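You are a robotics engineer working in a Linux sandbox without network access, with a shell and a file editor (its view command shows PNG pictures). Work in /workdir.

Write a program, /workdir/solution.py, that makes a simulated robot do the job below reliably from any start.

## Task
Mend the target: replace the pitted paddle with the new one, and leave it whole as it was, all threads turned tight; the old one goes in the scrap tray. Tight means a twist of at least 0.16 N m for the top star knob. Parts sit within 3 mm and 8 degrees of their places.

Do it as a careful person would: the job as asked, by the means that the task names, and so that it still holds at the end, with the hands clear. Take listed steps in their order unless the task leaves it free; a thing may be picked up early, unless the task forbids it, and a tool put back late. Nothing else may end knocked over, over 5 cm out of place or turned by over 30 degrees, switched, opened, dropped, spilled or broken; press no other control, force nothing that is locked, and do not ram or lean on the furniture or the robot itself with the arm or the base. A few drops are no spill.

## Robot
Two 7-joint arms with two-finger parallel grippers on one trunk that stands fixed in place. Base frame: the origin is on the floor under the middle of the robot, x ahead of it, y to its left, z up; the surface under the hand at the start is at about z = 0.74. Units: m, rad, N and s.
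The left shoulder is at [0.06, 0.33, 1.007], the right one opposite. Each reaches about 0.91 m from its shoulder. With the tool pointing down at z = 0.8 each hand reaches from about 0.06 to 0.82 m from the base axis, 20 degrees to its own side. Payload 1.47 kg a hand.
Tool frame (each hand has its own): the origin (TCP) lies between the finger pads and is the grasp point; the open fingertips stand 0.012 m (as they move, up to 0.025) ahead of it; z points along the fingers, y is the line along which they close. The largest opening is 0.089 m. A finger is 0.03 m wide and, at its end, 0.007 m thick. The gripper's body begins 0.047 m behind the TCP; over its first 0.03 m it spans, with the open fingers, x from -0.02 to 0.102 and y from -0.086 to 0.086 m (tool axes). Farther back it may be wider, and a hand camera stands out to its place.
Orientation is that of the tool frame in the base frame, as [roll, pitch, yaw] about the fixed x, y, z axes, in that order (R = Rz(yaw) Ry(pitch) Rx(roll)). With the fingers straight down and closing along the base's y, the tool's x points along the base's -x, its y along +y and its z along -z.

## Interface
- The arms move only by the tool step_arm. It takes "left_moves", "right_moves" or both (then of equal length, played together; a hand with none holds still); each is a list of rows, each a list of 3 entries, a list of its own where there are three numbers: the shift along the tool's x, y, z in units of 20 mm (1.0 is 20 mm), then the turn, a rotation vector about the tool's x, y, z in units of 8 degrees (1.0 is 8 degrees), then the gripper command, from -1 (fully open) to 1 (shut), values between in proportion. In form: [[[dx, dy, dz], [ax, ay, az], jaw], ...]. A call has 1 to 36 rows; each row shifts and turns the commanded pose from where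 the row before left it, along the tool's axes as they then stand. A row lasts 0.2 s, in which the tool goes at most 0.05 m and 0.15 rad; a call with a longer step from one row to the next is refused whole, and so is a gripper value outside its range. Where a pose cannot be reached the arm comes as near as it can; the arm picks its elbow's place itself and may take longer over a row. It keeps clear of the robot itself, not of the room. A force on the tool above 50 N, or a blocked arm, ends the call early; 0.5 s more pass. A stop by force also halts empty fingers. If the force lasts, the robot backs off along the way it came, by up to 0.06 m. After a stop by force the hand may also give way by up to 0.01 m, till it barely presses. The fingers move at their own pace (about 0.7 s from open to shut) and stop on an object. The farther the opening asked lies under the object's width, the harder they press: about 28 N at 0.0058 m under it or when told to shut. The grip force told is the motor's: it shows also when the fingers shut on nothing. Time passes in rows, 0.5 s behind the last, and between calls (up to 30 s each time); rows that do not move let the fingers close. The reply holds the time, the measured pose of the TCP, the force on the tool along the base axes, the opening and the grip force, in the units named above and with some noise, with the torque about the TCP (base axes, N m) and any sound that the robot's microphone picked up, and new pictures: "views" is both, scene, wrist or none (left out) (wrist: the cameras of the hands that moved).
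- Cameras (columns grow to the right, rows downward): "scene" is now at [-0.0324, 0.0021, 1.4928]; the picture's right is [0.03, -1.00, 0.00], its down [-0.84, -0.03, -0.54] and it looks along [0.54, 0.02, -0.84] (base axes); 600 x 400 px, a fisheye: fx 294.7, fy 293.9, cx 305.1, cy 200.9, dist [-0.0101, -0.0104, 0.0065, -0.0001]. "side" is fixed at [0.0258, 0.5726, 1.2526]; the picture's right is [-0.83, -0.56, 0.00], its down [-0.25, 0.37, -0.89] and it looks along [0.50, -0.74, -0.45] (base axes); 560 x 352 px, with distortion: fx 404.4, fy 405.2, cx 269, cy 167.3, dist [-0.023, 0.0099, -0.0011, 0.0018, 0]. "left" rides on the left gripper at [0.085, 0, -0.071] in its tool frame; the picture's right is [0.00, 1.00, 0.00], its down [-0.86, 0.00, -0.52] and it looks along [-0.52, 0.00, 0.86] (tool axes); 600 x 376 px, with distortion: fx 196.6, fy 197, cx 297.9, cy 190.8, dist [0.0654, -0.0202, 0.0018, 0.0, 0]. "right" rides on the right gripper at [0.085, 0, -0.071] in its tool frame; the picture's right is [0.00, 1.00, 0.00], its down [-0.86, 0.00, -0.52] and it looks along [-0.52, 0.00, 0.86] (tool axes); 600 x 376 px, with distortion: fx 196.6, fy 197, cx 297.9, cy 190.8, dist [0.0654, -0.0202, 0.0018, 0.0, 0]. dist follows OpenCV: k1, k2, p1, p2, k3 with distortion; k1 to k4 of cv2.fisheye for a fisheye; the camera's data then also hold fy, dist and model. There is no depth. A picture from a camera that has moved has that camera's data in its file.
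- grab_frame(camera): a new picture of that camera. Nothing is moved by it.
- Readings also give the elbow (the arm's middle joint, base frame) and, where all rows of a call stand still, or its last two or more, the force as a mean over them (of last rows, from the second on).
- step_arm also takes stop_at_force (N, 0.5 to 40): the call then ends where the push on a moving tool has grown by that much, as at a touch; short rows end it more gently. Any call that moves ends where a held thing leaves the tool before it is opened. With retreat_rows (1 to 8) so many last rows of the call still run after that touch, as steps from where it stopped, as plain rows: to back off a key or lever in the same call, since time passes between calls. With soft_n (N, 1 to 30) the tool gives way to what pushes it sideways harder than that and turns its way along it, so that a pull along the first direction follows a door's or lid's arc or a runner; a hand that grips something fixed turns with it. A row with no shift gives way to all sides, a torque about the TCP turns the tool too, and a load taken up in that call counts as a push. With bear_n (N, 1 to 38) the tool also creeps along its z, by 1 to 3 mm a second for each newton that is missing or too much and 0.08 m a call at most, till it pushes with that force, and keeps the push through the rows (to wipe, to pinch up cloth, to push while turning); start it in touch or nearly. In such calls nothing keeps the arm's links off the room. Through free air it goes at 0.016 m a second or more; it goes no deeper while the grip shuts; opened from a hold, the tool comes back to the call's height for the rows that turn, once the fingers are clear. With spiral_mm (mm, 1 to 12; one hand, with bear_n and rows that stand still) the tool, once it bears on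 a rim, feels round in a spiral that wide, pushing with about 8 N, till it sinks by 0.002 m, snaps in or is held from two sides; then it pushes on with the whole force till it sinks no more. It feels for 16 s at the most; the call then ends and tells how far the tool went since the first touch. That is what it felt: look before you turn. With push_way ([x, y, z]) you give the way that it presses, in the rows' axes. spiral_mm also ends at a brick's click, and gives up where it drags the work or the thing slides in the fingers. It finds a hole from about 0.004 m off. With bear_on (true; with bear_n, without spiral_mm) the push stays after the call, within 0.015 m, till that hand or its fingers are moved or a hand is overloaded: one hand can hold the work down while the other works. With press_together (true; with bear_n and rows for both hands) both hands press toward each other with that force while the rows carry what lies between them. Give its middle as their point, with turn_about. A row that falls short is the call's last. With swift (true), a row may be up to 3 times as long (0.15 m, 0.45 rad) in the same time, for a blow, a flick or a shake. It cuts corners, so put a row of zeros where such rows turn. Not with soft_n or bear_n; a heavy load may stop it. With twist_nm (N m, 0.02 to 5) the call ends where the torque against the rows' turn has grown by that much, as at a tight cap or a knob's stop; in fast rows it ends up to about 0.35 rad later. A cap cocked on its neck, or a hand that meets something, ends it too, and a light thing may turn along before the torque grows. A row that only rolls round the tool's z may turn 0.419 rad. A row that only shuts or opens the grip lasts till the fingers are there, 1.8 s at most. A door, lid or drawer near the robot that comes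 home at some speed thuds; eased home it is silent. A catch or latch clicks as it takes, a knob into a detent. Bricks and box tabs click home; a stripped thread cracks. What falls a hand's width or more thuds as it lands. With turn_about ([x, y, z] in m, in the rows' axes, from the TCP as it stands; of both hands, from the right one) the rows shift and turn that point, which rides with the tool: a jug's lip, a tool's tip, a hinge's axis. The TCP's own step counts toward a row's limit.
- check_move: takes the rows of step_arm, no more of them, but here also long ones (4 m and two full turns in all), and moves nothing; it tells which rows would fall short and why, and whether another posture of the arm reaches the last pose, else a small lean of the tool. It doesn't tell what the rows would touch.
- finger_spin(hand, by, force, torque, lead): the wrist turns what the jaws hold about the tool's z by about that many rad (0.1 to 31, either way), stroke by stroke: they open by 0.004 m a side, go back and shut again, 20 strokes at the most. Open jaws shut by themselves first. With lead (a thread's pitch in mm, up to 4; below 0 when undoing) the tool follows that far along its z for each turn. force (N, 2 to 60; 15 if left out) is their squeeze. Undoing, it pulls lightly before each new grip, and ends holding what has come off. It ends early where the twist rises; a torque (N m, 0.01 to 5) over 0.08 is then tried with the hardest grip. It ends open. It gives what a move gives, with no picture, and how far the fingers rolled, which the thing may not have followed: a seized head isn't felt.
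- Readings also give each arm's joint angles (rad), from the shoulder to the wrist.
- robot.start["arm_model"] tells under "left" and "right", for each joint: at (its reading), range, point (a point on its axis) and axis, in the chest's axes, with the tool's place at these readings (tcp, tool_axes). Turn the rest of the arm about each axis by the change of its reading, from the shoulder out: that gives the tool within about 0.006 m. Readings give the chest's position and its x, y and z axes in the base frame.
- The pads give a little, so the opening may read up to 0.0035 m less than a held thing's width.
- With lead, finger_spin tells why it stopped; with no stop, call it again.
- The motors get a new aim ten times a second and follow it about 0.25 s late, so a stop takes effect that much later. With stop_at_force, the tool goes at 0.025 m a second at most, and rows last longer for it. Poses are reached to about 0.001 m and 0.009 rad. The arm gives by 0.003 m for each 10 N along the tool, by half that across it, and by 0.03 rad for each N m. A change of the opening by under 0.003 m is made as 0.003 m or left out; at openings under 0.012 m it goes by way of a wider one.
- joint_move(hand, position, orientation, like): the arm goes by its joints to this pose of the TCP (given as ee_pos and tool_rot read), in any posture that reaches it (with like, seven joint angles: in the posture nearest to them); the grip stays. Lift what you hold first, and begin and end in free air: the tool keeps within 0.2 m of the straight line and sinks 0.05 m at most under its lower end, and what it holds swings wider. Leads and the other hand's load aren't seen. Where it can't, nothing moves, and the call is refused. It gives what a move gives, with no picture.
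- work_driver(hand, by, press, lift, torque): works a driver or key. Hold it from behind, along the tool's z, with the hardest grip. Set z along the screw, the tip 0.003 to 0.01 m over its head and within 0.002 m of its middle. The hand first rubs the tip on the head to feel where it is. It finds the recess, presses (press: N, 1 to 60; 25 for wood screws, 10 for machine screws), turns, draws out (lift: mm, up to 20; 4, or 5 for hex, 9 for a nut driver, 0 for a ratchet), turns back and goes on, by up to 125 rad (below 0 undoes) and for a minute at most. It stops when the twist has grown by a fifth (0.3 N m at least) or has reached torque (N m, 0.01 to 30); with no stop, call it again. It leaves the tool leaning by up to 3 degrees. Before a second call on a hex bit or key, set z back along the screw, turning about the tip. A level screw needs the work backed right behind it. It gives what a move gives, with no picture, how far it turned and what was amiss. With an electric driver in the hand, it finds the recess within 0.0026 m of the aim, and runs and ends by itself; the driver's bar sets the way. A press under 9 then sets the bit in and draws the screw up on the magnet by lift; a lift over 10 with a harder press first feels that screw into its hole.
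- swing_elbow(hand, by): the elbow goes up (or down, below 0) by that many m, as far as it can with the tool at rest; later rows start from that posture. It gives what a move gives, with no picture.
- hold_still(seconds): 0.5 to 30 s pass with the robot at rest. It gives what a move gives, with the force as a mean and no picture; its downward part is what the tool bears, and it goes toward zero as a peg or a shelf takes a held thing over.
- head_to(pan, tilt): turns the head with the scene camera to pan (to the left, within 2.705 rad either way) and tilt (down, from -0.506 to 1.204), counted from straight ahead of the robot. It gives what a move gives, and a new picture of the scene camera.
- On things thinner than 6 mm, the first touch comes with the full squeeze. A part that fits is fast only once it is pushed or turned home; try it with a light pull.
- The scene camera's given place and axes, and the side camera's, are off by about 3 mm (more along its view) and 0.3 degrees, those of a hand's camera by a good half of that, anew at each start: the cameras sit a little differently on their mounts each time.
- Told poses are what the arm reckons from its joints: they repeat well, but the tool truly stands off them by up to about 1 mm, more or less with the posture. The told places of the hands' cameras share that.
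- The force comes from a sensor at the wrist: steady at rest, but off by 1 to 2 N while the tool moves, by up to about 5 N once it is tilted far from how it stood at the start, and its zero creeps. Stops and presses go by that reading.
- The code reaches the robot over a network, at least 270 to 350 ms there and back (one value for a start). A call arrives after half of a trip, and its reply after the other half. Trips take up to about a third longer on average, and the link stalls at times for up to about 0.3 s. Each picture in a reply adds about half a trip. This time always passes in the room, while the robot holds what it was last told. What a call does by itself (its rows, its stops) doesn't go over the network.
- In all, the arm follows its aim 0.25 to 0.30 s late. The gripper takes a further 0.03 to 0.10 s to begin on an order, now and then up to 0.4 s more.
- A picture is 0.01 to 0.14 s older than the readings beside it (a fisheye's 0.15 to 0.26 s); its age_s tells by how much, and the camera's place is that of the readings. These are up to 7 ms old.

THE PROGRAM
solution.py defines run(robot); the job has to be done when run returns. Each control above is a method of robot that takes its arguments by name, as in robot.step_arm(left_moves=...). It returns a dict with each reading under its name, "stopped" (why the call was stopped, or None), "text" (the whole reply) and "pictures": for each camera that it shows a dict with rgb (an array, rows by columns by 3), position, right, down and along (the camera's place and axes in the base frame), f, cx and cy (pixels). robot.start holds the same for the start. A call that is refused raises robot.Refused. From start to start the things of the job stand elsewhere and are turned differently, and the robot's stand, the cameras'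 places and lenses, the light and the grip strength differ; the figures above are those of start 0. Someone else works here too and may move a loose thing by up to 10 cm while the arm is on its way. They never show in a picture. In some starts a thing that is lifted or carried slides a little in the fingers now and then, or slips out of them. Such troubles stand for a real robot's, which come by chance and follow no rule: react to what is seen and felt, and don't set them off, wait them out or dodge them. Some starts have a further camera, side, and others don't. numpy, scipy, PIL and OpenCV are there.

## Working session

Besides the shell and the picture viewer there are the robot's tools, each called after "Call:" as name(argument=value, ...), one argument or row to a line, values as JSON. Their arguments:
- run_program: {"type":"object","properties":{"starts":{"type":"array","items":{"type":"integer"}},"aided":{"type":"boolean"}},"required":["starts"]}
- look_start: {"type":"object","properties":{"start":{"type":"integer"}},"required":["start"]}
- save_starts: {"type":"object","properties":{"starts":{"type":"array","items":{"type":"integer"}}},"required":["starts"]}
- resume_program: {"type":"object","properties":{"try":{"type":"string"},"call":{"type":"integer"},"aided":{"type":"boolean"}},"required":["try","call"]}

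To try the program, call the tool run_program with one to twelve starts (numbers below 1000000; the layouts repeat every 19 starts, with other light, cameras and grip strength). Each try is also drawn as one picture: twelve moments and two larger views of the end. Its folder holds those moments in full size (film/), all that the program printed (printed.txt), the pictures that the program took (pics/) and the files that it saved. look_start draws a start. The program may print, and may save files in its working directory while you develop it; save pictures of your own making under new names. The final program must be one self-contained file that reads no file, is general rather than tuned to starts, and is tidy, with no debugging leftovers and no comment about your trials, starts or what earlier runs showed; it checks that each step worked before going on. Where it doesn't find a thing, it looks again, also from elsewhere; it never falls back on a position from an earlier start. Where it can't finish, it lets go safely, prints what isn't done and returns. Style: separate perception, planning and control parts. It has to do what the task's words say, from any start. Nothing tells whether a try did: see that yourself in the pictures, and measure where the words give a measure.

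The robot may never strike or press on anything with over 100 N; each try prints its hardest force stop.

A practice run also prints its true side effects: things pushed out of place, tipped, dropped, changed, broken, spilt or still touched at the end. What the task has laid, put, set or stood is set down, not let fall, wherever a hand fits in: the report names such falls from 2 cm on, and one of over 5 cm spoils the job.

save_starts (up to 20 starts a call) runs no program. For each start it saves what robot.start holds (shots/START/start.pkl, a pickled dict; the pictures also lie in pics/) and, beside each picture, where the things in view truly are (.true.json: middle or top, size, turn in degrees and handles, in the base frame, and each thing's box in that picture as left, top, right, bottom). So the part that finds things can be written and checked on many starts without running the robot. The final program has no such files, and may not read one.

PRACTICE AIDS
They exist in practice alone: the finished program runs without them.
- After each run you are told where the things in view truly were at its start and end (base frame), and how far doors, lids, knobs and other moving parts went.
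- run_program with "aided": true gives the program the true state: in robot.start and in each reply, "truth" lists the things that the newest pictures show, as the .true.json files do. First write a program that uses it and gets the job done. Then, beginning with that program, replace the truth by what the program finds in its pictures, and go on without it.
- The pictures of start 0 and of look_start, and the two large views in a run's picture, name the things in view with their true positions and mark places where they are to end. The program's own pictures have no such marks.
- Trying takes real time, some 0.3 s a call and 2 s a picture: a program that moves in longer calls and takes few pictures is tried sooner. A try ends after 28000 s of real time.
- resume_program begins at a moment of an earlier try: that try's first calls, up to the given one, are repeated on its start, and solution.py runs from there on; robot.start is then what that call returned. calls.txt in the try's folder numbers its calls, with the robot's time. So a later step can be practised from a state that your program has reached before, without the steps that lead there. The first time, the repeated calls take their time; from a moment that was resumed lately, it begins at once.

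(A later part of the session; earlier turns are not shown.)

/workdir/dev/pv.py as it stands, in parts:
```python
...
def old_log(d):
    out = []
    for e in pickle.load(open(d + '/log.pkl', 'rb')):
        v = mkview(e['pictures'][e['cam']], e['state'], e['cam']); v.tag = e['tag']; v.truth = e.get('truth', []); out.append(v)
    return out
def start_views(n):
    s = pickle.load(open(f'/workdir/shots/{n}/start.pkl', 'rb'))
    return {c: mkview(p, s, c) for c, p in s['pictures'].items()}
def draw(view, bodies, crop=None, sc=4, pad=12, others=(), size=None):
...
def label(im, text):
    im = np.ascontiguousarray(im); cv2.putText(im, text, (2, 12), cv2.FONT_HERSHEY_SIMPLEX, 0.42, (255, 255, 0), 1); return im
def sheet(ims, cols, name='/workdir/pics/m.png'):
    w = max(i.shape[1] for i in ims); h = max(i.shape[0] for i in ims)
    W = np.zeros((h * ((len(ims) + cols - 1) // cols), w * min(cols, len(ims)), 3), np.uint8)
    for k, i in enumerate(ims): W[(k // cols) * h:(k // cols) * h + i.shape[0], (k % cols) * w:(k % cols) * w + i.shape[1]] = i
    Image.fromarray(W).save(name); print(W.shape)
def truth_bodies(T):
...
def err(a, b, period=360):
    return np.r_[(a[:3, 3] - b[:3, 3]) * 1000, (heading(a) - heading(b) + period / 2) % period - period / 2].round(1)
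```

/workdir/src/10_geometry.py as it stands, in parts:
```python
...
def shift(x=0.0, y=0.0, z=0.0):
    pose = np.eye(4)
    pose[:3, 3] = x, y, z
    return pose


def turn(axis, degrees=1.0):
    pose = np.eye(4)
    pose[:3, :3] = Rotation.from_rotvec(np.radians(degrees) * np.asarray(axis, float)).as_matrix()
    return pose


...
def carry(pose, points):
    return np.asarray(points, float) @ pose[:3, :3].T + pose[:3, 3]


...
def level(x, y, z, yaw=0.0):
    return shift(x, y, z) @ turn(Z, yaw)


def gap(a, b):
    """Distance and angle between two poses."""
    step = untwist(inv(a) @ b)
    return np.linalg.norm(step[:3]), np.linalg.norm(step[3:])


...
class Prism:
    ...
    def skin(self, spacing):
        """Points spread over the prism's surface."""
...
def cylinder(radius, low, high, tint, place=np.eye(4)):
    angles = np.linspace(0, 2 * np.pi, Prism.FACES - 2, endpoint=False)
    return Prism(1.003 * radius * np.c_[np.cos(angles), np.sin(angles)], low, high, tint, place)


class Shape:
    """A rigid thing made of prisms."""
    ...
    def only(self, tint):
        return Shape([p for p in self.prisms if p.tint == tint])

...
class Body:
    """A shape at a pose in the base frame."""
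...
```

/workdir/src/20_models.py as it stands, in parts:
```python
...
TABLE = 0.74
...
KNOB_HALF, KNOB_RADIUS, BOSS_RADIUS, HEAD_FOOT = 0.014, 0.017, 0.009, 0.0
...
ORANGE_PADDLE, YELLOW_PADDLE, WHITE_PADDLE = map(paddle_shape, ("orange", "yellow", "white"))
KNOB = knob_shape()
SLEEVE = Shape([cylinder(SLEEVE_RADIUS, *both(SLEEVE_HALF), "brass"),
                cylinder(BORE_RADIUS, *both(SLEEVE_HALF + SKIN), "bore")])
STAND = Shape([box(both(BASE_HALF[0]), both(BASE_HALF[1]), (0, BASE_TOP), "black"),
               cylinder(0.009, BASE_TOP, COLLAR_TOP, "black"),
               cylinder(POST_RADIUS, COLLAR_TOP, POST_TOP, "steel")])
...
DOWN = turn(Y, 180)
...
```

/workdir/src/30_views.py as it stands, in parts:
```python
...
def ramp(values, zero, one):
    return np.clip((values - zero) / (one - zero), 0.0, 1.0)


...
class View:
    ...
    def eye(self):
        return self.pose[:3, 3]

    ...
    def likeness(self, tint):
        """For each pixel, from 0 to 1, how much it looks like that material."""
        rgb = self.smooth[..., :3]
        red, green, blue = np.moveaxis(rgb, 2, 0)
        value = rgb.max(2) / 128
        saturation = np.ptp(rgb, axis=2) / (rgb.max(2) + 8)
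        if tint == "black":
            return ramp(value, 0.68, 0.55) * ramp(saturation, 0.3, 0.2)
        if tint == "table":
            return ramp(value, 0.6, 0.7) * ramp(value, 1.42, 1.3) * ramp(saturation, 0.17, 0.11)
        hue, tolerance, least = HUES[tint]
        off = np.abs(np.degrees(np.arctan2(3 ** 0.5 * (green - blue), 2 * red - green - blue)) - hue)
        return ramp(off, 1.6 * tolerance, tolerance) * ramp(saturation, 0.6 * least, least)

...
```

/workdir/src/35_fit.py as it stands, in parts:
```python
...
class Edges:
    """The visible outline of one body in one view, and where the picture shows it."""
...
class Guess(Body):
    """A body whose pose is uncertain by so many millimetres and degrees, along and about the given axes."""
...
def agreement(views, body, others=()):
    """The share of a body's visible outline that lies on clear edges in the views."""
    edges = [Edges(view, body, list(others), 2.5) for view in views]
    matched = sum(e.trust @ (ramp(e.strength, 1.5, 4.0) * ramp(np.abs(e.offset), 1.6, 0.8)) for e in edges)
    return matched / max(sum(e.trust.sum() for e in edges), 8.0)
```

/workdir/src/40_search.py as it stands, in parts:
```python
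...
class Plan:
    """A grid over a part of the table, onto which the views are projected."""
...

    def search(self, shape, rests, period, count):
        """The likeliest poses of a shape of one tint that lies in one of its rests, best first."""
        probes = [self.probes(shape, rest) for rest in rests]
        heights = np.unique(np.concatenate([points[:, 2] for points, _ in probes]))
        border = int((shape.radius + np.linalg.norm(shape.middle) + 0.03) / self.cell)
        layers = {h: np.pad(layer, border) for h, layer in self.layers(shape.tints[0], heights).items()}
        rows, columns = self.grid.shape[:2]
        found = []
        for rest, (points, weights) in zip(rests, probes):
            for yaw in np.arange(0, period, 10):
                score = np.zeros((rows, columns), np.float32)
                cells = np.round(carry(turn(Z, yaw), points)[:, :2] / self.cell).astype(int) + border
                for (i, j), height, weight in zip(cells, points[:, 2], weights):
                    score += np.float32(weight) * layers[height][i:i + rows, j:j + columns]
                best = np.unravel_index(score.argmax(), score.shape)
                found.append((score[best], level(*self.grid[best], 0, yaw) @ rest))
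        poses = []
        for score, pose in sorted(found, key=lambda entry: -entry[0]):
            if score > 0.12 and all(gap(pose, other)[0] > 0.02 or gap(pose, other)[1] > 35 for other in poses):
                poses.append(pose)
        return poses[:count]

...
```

View /workdir/pics/m.png

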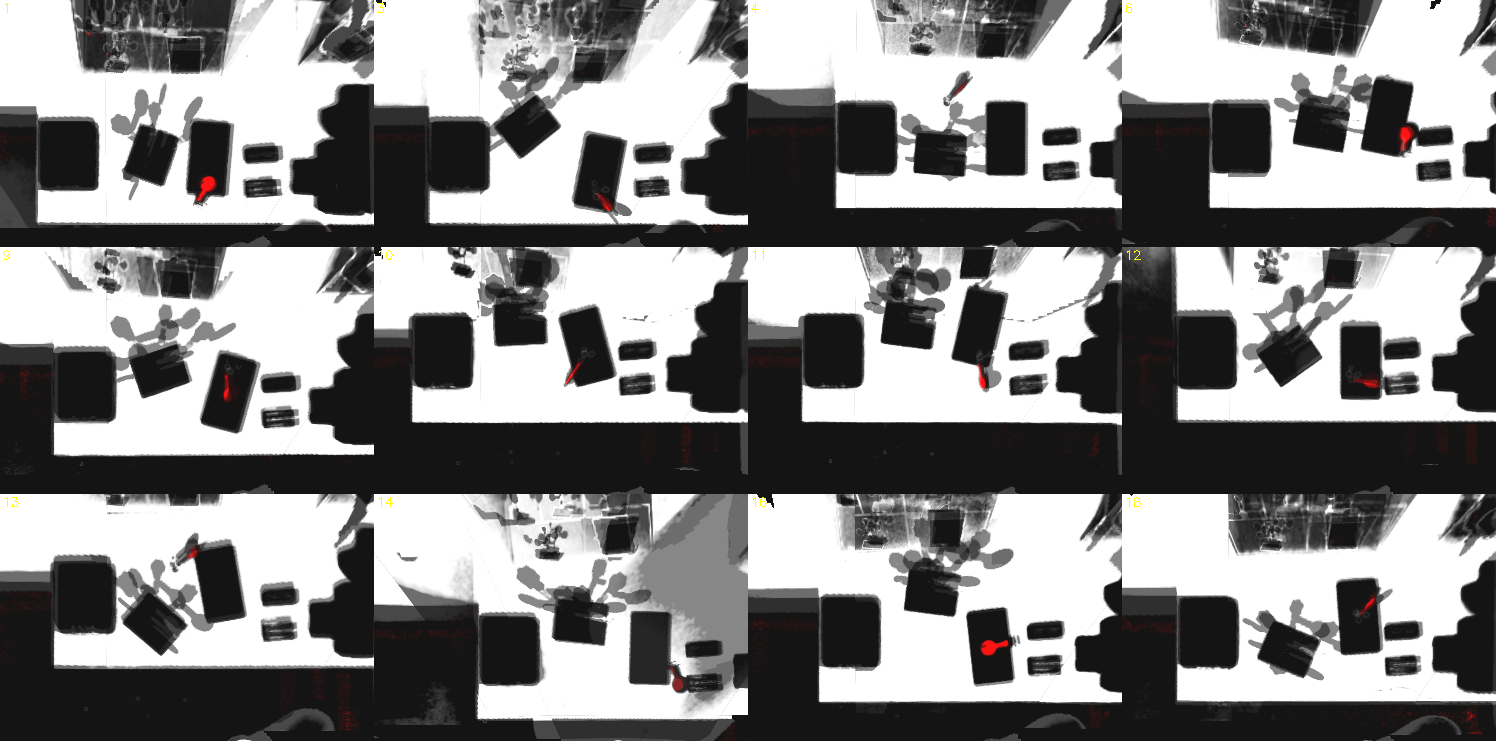

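```bash
cd /workdir; python3 - <<'E'
s = open('src/40_search.py').read()
s = s[:s.index('    def search(self')]
s += '''    def search(self, marks, rests, period, count):
        """The likeliest poses, best first, of a thing that lies in one of its rests; marks are its coloured parts."""
        probes = [[probe for mark in marks for probe in self.probes(mark, rest)] for rest in rests]
        border = int(max(np.abs(point[:2]).max() for each in probes for _, point, _ in each) * 1.5 / self.cell) + 1
        layers = {}
        for tint in {tint for tint, _, _ in probes[0]}:
            heights = {point[2] for each in probes for other, point, _ in each if other == tint}
            layers[tint] = {h: np.pad(layer, border) for h, layer in self.layers(tint, heights).items()}
        rows, columns = self.grid.shape[:2]
        found = []
        for rest, each in zip(rests, probes):
            for yaw in np.arange(0, period, 10):
                score, spin = np.zeros((rows, columns), np.float32), turn(Z, yaw)[:2, :2]
                for tint, point, weight in each:
                    i, j = np.round(spin @ point[:2] / self.cell).astype(int) + border
                    score += weight * layers[tint][point[2]][i:i + rows, j:j + columns]
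                best = np.unravel_index(score.argmax(), score.shape)
                found.append((score[best] / len(marks), level(*self.grid[best], 0, yaw) @ rest))
        poses = []
        for score, pose in sorted(found, key=lambda entry: -entry[0]):
            if score > 0.1 and all(gap(pose, other)[0] > 0.02 or gap(pose, other)[1] > 25 for other in poses):
                poses.append(pose)
        return poses[:count]

    @staticmethod
    def probes(mark, rest):
        """Tint, place and weight of points within a mark, which count for it, and beside it, which count against."""
        spacing = mark.shape.radius / 8
        within = np.vstack([p.middle + 0.9 * (p.skin(spacing) - p.middle) for p in mark.shape.prisms])
        within = carry(rest @ mark.pose, within)
        ring = (0.005 + 0.4 * spacing) * np.array([turn(Z, a)[:3, 0] for a in range(0, 360, 45)])
        beside = (within[:, None] + ring).reshape(-1, 3)
        apart, _ = KDTree(within[:, :2]).query(beside[:, :2])
        beside = beside[apart > 0.85 * np.linalg.norm(ring[0])]
        probes = []
        for points, weight in ((within, 1.0), (beside, -0.7)):
            points = points[np.random.default_rng(0).permutation(len(points))[:50]]
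            points[:, 2] = np.round(points[:, 2] / 0.005) * 0.005
            probes += [(mark.shape.tints[0], point, weight / len(points)) for point in points]
        return probes
'''
open('src/40_search.py', 'w').write(s)
s = open('src/30_views.py').read()
s = s.replace('''            return ramp(value, 0.6, 0.7) * ramp(value, 1.42, 1.3) * ramp(saturation, 0.17, 0.11)
''', '''            steepness = ndimage.gaussian_gradient_magnitude(value, 1.0)
            return (ramp(value, 0.55, 0.65) * ramp(value, 1.55, 1.4) * ramp(saturation, 0.17, 0.11)
                    * ramp(steepness, 0.03, 0.018))
''')
open('src/30_views.py', 'w').write(s)
E
cat > dev/t8.py <<'E'
exec(open('/workdir/dev/pv.py').read())
I = np.eye(4)
SEAT = dict(white=(WHITE_PADDLE, shift(z=0.049)), lower=(SLEEVE, shift(z=0.073)), pitted=(ORANGE_PADDLE, level(0, 0, 0.097, 180) @ turn(Y, 1)), sleeve=(SLEEVE, shift(z=0.121)), yellow=(YELLOW_PADDLE, shift(z=0.145) @ turn(Y, 2.5)), knob=(KNOB, shift(z=0.174)))
ims = []; out = {}
for n in (1, 3, 4, 6, 9, 10, 11, 12, 13, 14, 16, 18):
    V = old_log(f'runs/005_start{n}'); S = start_views(n)
    B = truth_bodies(sum([v.truth for v in V[:9]], []))
    views = [V[0], V[3], S['right'], S['left']]; own = [V[3], S['right']]
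    t0 = time.time(); plan = Plan(views, [])
    marks = [Body(Shape(STAND.prisms[:1]), I), Body(YELLOW_PADDLE.only('yellow'), SEAT['yellow'][1]), Body(ORANGE_PADDLE.only('orange'), SEAT['pitted'][1])]
    P = plan.search(marks, [shift(z=TABLE)], 360, 3)
    stand = Guess(STAND, P[0], (8, 8, 0.3, 0.1, 0.1, 8))
    fit(own, [stand], [Body(s, P[0] @ p) for s, p in SEAT.values()], (6, 4, 3, 2))
    e1 = err(stand.pose, B['stand'].pose)
    stand = Guess(STAND, stand.pose, (5, 5, 0.3, 0.1, 0.1, 3))
    parts = {k: Guess(s, stand.pose @ p, (4, 4, 1, 1, 2, 4)) for k, (s, p) in SEAT.items()}
    mount = Guess(None, I, (1.5, 1.5, 2, 0.2, 0.2, 0.2))
    fit(V[4:7], [stand] + list(parts.values()), [], (8, 6, 4, 3, 2, 1.5, 1.5), mount)
    print(n, '%.1fs' % (time.time() - t0), err(P[0], B['stand'].pose), e1, err(stand.pose, B['stand'].pose), 'mount', (mount.moved * [1e3, 1e3, 1e3, 1, 1, 1]).round(2), 'agree', [round(float(agreement(V[4:7], b, [o for o in [stand, *parts.values()] if o is not b])), 2) for b in [stand, *parts.values()]])
    print('     ', *[(k, err(parts[k].pose, stand.pose @ SEAT[k][1])) for k in ('knob', 'yellow', 'sleeve', 'pitted', 'white')])
    single = []
    for v in V[4:7]:
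        g = Guess(STAND, stand.pose, (5, 5, 0.3, 0.1, 0.1, 3)); fit([v], [g], list(parts.values()), (3, 2, 1.5)); single.append(err(g.pose, stand.pose)[[0, 1, 3]])
    print('      single', *single)
    out[n] = (mount.pose, stand.pose)
    plan = Plan(views, [stand, *parts.values()])
    L = plan.layers('table', [TABLE])[TABLE]
    ims.append(label(np.dstack([L * 255] * 3)[::-1, ::-1].astype(np.uint8), str(n)))
sheet(ims, 4); pickle.dump(out, open('dev/cal3.pkl', 'wb'))
E
python3 dev/t8.py 2>&1 | sed 's/array//g; s/  */ /g'
```

```text
1 2.2s [ 1. 2. -0. -1.] [-0.4 2. -0.1 -0.1] [ 0.4 0.6 -0.1 -0.3] mount [-0.21 0.4 0.05 -0.14 0.13 0.09] agree [1.0, 0.81, 0.79, 0.91, 0.93, 0.98, 0.33]
 ('knob', ([0.8, 0.6, 0.2, 1.7])) ('yellow', ([-0.1, 0.1, -0.1, 0.1])) ('sleeve', ([-0.3, 0.2, 0.3, 0.3])) ('pitted', ([-0.1, 0.2, 0.2, -0.4])) ('white', ([-1.1, 0.5, -0.1, 0.1]))
 single [-0.1 0. 0. ] [-0. -0.1 0. ] [ 0.1 0.1 -0. ]
3 2.3s [-1. 2. 0. 1.] [-2.6 1.2 0. -0.2] [ 0.4 -1.2 0. -0.4] mount [ 0.53 0.48 2.37 -0.23 0.24 0.12] agree [0.99, 0.81, 0.82, 0.88, 0.88, 0.97, 0.37]
 ('knob', ([-0.6, 1.1, 0.2, -1. ])) ('yellow', ([-0.2, 0. , -0.2, 0. ])) ('sleeve', ([-0.3, 0.2, 0.1, 0.2])) ('pitted', ([-0.2, 0.1, -0.2, 0. ])) ('white', ([-1.2, 0.6, 0.1, 0.5]))
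 single [ 0. -0.2 -0.1] [0. 0.2 0. ] [-0. -0. 0.]
4 2.2s [-2. 3. 0. 4.] [ 0.6 0.5 -0.3 -0.2] [ 1.5 -0. -0.3 -0.3] mount [ 1.16 0.03 -1.04 -0.18 -0.02 -0.04] agree [1.0, 0.8, 0.81, 0.93, 0.84, 0.97, 0.36]
 ('knob', ([1.1, 0.2, 0.3, 2.9])) ('yellow', ([ 0. , -0.1, 0. , -0.2])) ('sleeve', ([-0.1, 0.3, 0.7, 0.1])) ('pitted', ([-0. , 0.5, -0.4, 0.1])) ('white', ([ 0. , 0.5, -0.1, 0. ]))
 single [-0.1 -0.2 -0.1] [0.2 0.1 0.1] [-0.1 0. 0. ]
6 2.2s [ 0. -1. 0. 0.] [-0.4 -1.2 0.1 -0.1] [ 0.5 -0.5 0.1 -0.2] mount [-0.55 -0.84 -1. -0. 0.21 0.13] agree [1.0, 0.86, 0.85, 0.96, 0.91, 0.98, 0.34]
 ('knob', ([-0.4, -0.8, -0.6, -1.9])) ('yellow', ([-0.1, -0.4, -0.1, 0.1])) ('sleeve', ([-0. , -0.1, 0.6, 0.3])) ('pitted', ([-0. , 0.3, -0.1, -0.1])) ('white', ([-0.2, -0.3, -0.4, 0.1]))
 single [-0. -0.3 -0.1] [0.1 0.1 0. ] [-0.1 0. 0. ]
9 2.2s [-2. 4. 0. 2.] [-2.3 1.5 -0.1 0.6] [-1.2 0.5 -0. 0.7] mount [ 0.46 -0.36 2.43 -0.15 -0.03 -0.02] agree [1.0, 0.79, 0.79, 0.88, 0.82, 0.94, 0.36]
 ('knob', ([ 0. , 0.2, -0.3, 2.8])) ('yellow', ([ 0.2, 0.2, -0.5, -0.1])) ('sleeve', ([0.2, 0.4, 0.7, 0. ])) ('pitted', ([-0. , 0.3, -0.3, 0.1])) ('white', ([-0.8, 0.9, 0.3, 0.5]))
 single [0. 0. 0.] [-0. 0.1 -0. ] [ 0.1 -0.1 0. ]
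10 2.2s [-4. 2. 0. -3.] [-3.1 2.4 -0.1 -0.2] [-1.3 1. -0.1 -0.1] mount [ 2.6 1.21 -0.12 -0.13 -0.03 -0.11] agree [1.0, 0.89, 0.86, 0.89, 0.89, 0.92, 0.3]
 ('knob', ([ 0.3, -0.2, 0.1, -4.8])) ('yellow', ([ 0.2, 0.2, -0.3, -0. ])) ('sleeve', ([ 0.1, 0.4, 0.6, -0.1])) ('pitted', ([ 0.1, 0.5, -0.6, 0.1])) ('white', ([-0.1, 0.4, -0.4, 0.1]))
 single [-0. 0.1 0. ] [ 0. -0.1 -0. ] [ 0. 0.1 -0. ]
11 2.1s [-4. 1. 0. -2.] [-2.7 0. 0. 0.3] [-0.4 0.9 0. 0.3] mount [ 1.62 -0.92 -0.54 -0.08 0.11 0.03] agree [1.0, 0.85, 0.82, 0.95, 0.83, 0.97, 0.38]
 ('knob', ([ 0.3, -0.7, -0.5, 5.2])) ('yellow', ([-0.5, -0.5, 0. , 0.1])) ('sleeve', ([-0.2, 0.2, 0.9, 0.1])) ('pitted', ([-0.2, 0.3, -0.2, 0.2])) ('white', ([-0.3, 0.2, -0.3, 0.3]))
 single [-0. -0.1 -0.1] [ 0.1 0. -0.1] [-0. 0. 0.1]
12 2.1s [-7. -2. 0. 5.] [-1.7 -0.8 -0. 0.4] [ 0.5 -0.9 0. 0.4] mount [ 0.92 0.3 2.52 -0.03 0.11 0.05] agree [0.99, 0.74, 0.92, 0.94, 0.9, 0.96, 0.37]
 ('knob', ([-0.6, 0.2, -0.6, 1.3])) ('yellow', ([-0. , 0.5, 0.1, 0.2])) ('sleeve', ([-0.4, 0.6, 0.5, 0. ])) ('pitted', ([ 0.2, 0.3, -0.1, 0. ])) ('white', ([-0.8, 0.6, -0.1, 0.3]))
 single [-0.2 0. -0. ] [ 0.2 -0.2 0. ] [ 0. 0.2 -0. ]
13 2.1s [ 1. -1. 0. 1.] [ 1. -0.9 0.1 0.1] [ 0.8 0.6 -0. 0. ] mount [-0.58 -1.73 -0.54 -0.04 0.05 0.06] agree [1.0, 0.77, 0.79, 0.91, 0.81, 0.97, 0.32]
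 ('knob', ([-0.4, -0.4, -0.8, 0.1])) ('yellow', ([-0.3, 0.7, 0.1, 0.4])) ('sleeve', ([ 0. , 0.1, 1.2, -0. ])) ('pitted', ([-0.2, -0.2, 0.4, 0.5])) ('white', ([ 0.4, 0.6, 0.3, -0.2]))
 single [-0.1 -0.1 -0.1] [0.2 0.2 0.1] [-0. 0. 0.]
14 2.1s [-4. 5. 0. -4.] [-1. -0.5 -0. -0.3] [-1.6 0.4 -0. -0.3] mount [-1.23 -0.45 -1.94 0.03 0.06 0.08] agree [1.0, 0.89, 0.88, 0.95, 0.94, 0.98, 0.38]
 ('knob', ([ 0.2, -0.3, -0.4, 2.3])) ('yellow', ([ 0. , -0.2, 0. , 0. ])) ('sleeve', ([-0.1, 0.2, 0.4, 0.2])) ('pitted', ([ 0. , 0.1, -0.4, -0. ])) ('white', ([-0.2, -0.1, -0.5, 0.3]))
 single [ 0. -0.2 0. ] [ 0.1 0.1 -0. ] [-0.1 0.1 -0. ]
16 2.1s [-1. 0. 0. -2.] [ 0.1 -0.3 0.2 0.4] [-0.1 -1.1 0.2 0.3] mount [ 0.87 0.34 2.05 -0.05 -0. -0.02] agree [1.0, 0.88, 0.9, 0.95, 0.9, 0.98, 0.38]
 ('knob', ([0.8, 0.8, 0.6, 2.1])) ('yellow', ([-0.2, 0.1, -0.3, 0.1])) ('sleeve', ([0.1, 0.7, 0.2, 0.2])) ('pitted', ([-0.1, 0.9, -0.7, 0.1])) ('white', ([-0.1, 0.6, -0.6, 0.2]))
 single [ 0.1 -0. 0.1] [-0. 0.1 -0. ] [-0.1 -0.1 -0. ]
18 2.1s [-2. 0. 0. 3.] [ 2.3 -3.2 0.2 0.1] [ 2.2 -0.9 0.3 0.1] mount [-0.53 -0.8 -1.82 0.1 0.14 0.11] agree [1.0, 0.84, 0.9, 0.93, 0.87, 0.99, 0.33]
 ('knob', ([-0.6, -0.8, -1.6, 0.5])) ('yellow', ([-0.2, 0.4, 0.1, 0.1])) ('sleeve', ([-0.3, 0.6, 0.7, 0. ])) ('pitted', ([ 0. , 0.5, -0.3, 0.1])) ('white', ([-0.1, 0. , -0.4, 0. ]))
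 single [ 0. -0. -0.] [-0. 0. 0.] [ 0. 0. -0.]
(741, 1496, 3)
```

View /workdir/pics/m.png

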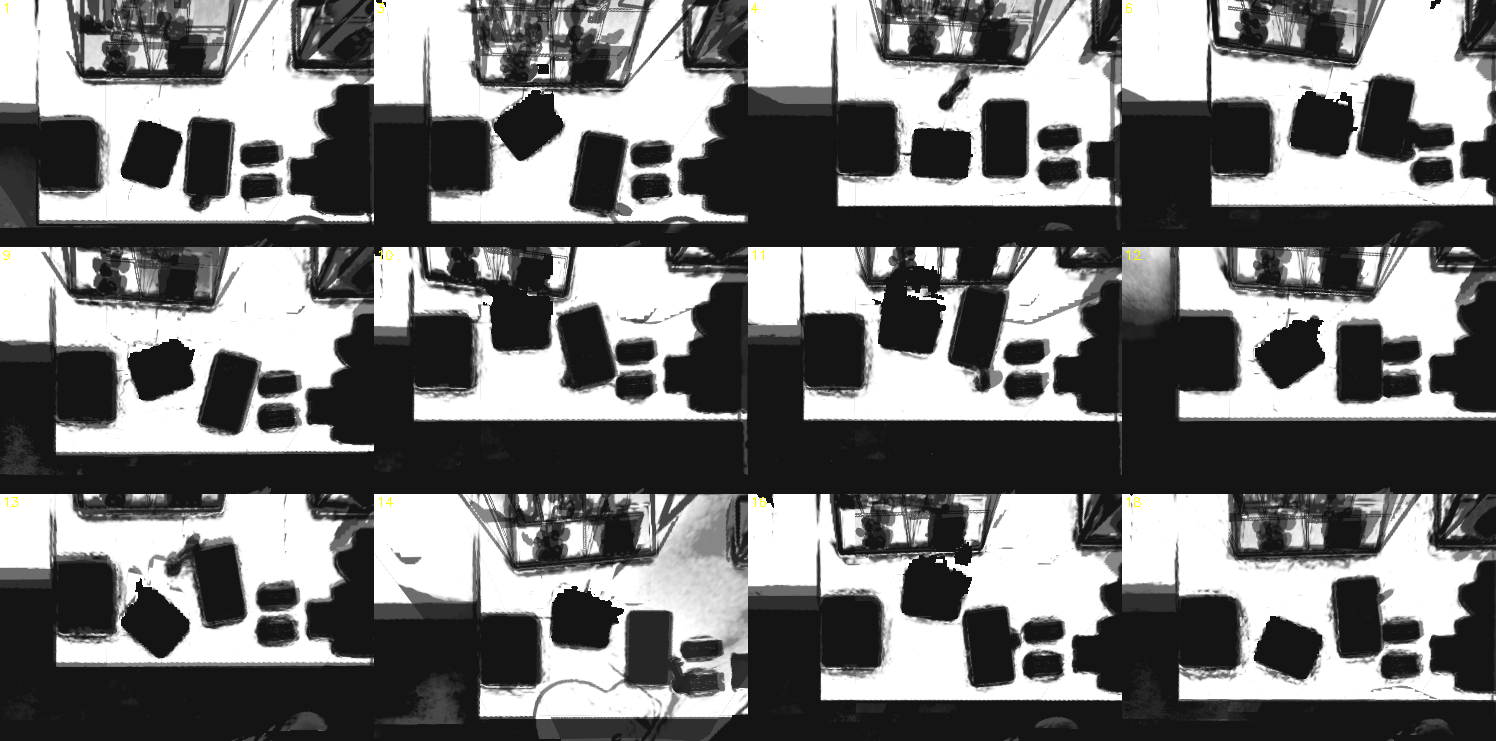

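```bash
cd /workdir; cat > dev/t9.py <<'E'
exec(open('/workdir/dev/pv.py').read())
cal = pickle.load(open('dev/cal3.pkl', 'rb')); ims = []
for n in (12, 14):
    V = old_log(f'runs/005_start{n}'); m, S = cal[n]
    for v in V[4:7]:
        v.pose = v.pose @ m; v.rgb = 255 * (v.rgb / 255) ** 0.7
        ims.append(draw(v, [Body(KNOB, S @ shift(z=0.174))], size=380, pad=8))
V = old_log('runs/009_start0')
for v in V[:2]:
    v.rgb = 255 * (v.rgb / 200) ** 0.6
    ims.append(draw(v, [Body(KNOB, v.hands[0].pose @ shift(z=0.0208) @ DOWN)], size=380, pad=12))
sheet(ims, 4)
E
python3 dev/t9.py
```

```text
(760, 1520, 3)
```

View /workdir/pics/m.png

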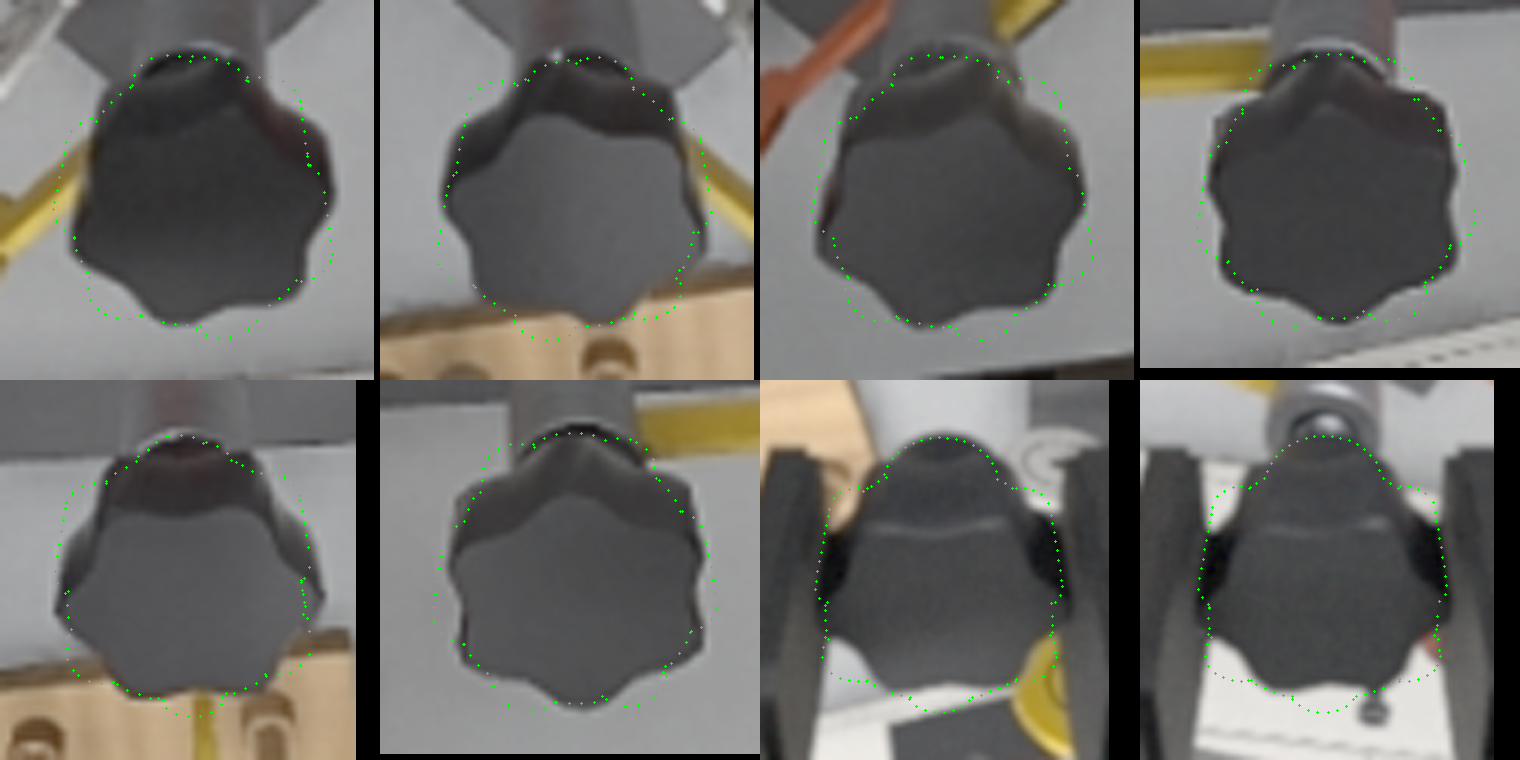

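```bash
cd /workdir; cat > dev/t10.py <<'E'
exec(open('/workdir/dev/pv.py').read())
cal = pickle.load(open('dev/cal3.pkl', 'rb')); D = []
for n in (1, 4, 6, 10, 12, 14, 16):
    V = old_log(f'runs/005_start{n}')[4:7]; m, S = cal[n]
    for v in V: v.pose = v.pose @ m
    D.append((V, S))
def shape(R, r, core, foot, top):
    R, r, core, foot, top = (np.array([R, r, core, foot, top]) / 1000)
    return Shape([cylinder(BOSS_RADIUS, -KNOB_HALF, foot, "black"), cylinder(core, foot, top, "black")] + [cylinder(r, foot, top, "black", turn(Z, 30 + 60 * i) @ shift(R - r)) for i in range(6)])
def score(p):
    s = shape(*p); t = 0
    for V, S in D:
        for v in V:
            e = Edges(v, Body(s, S @ shift(z=0.174)), [], 3); ok = e.strength > 3
            t += np.mean(np.minimum(e.offset[ok] ** 2, 4))
    return t / 21
p = np.array([17, 4.5, 14.5, 0, 14.]); best = score(p); print(best)
for st in (1, 0.5, 0.25):
    for _ in range(2):
        for i in range(5):
            for d in (st, -st):
                q = p.copy(); q[i] += d; s = score(q)
                if s < best: best, p = s, q; break
    print(p, best)
E
python3 dev/t10.py
```

```text
1.1046027533088891
[17.   4.5 14.5  0.  13. ] 0.7553124138215993
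[17.   4.5 14.   0.  13. ] 0.740484109573574
[16.75  5.   14.25  0.   12.75] 0.6592282654674585
```

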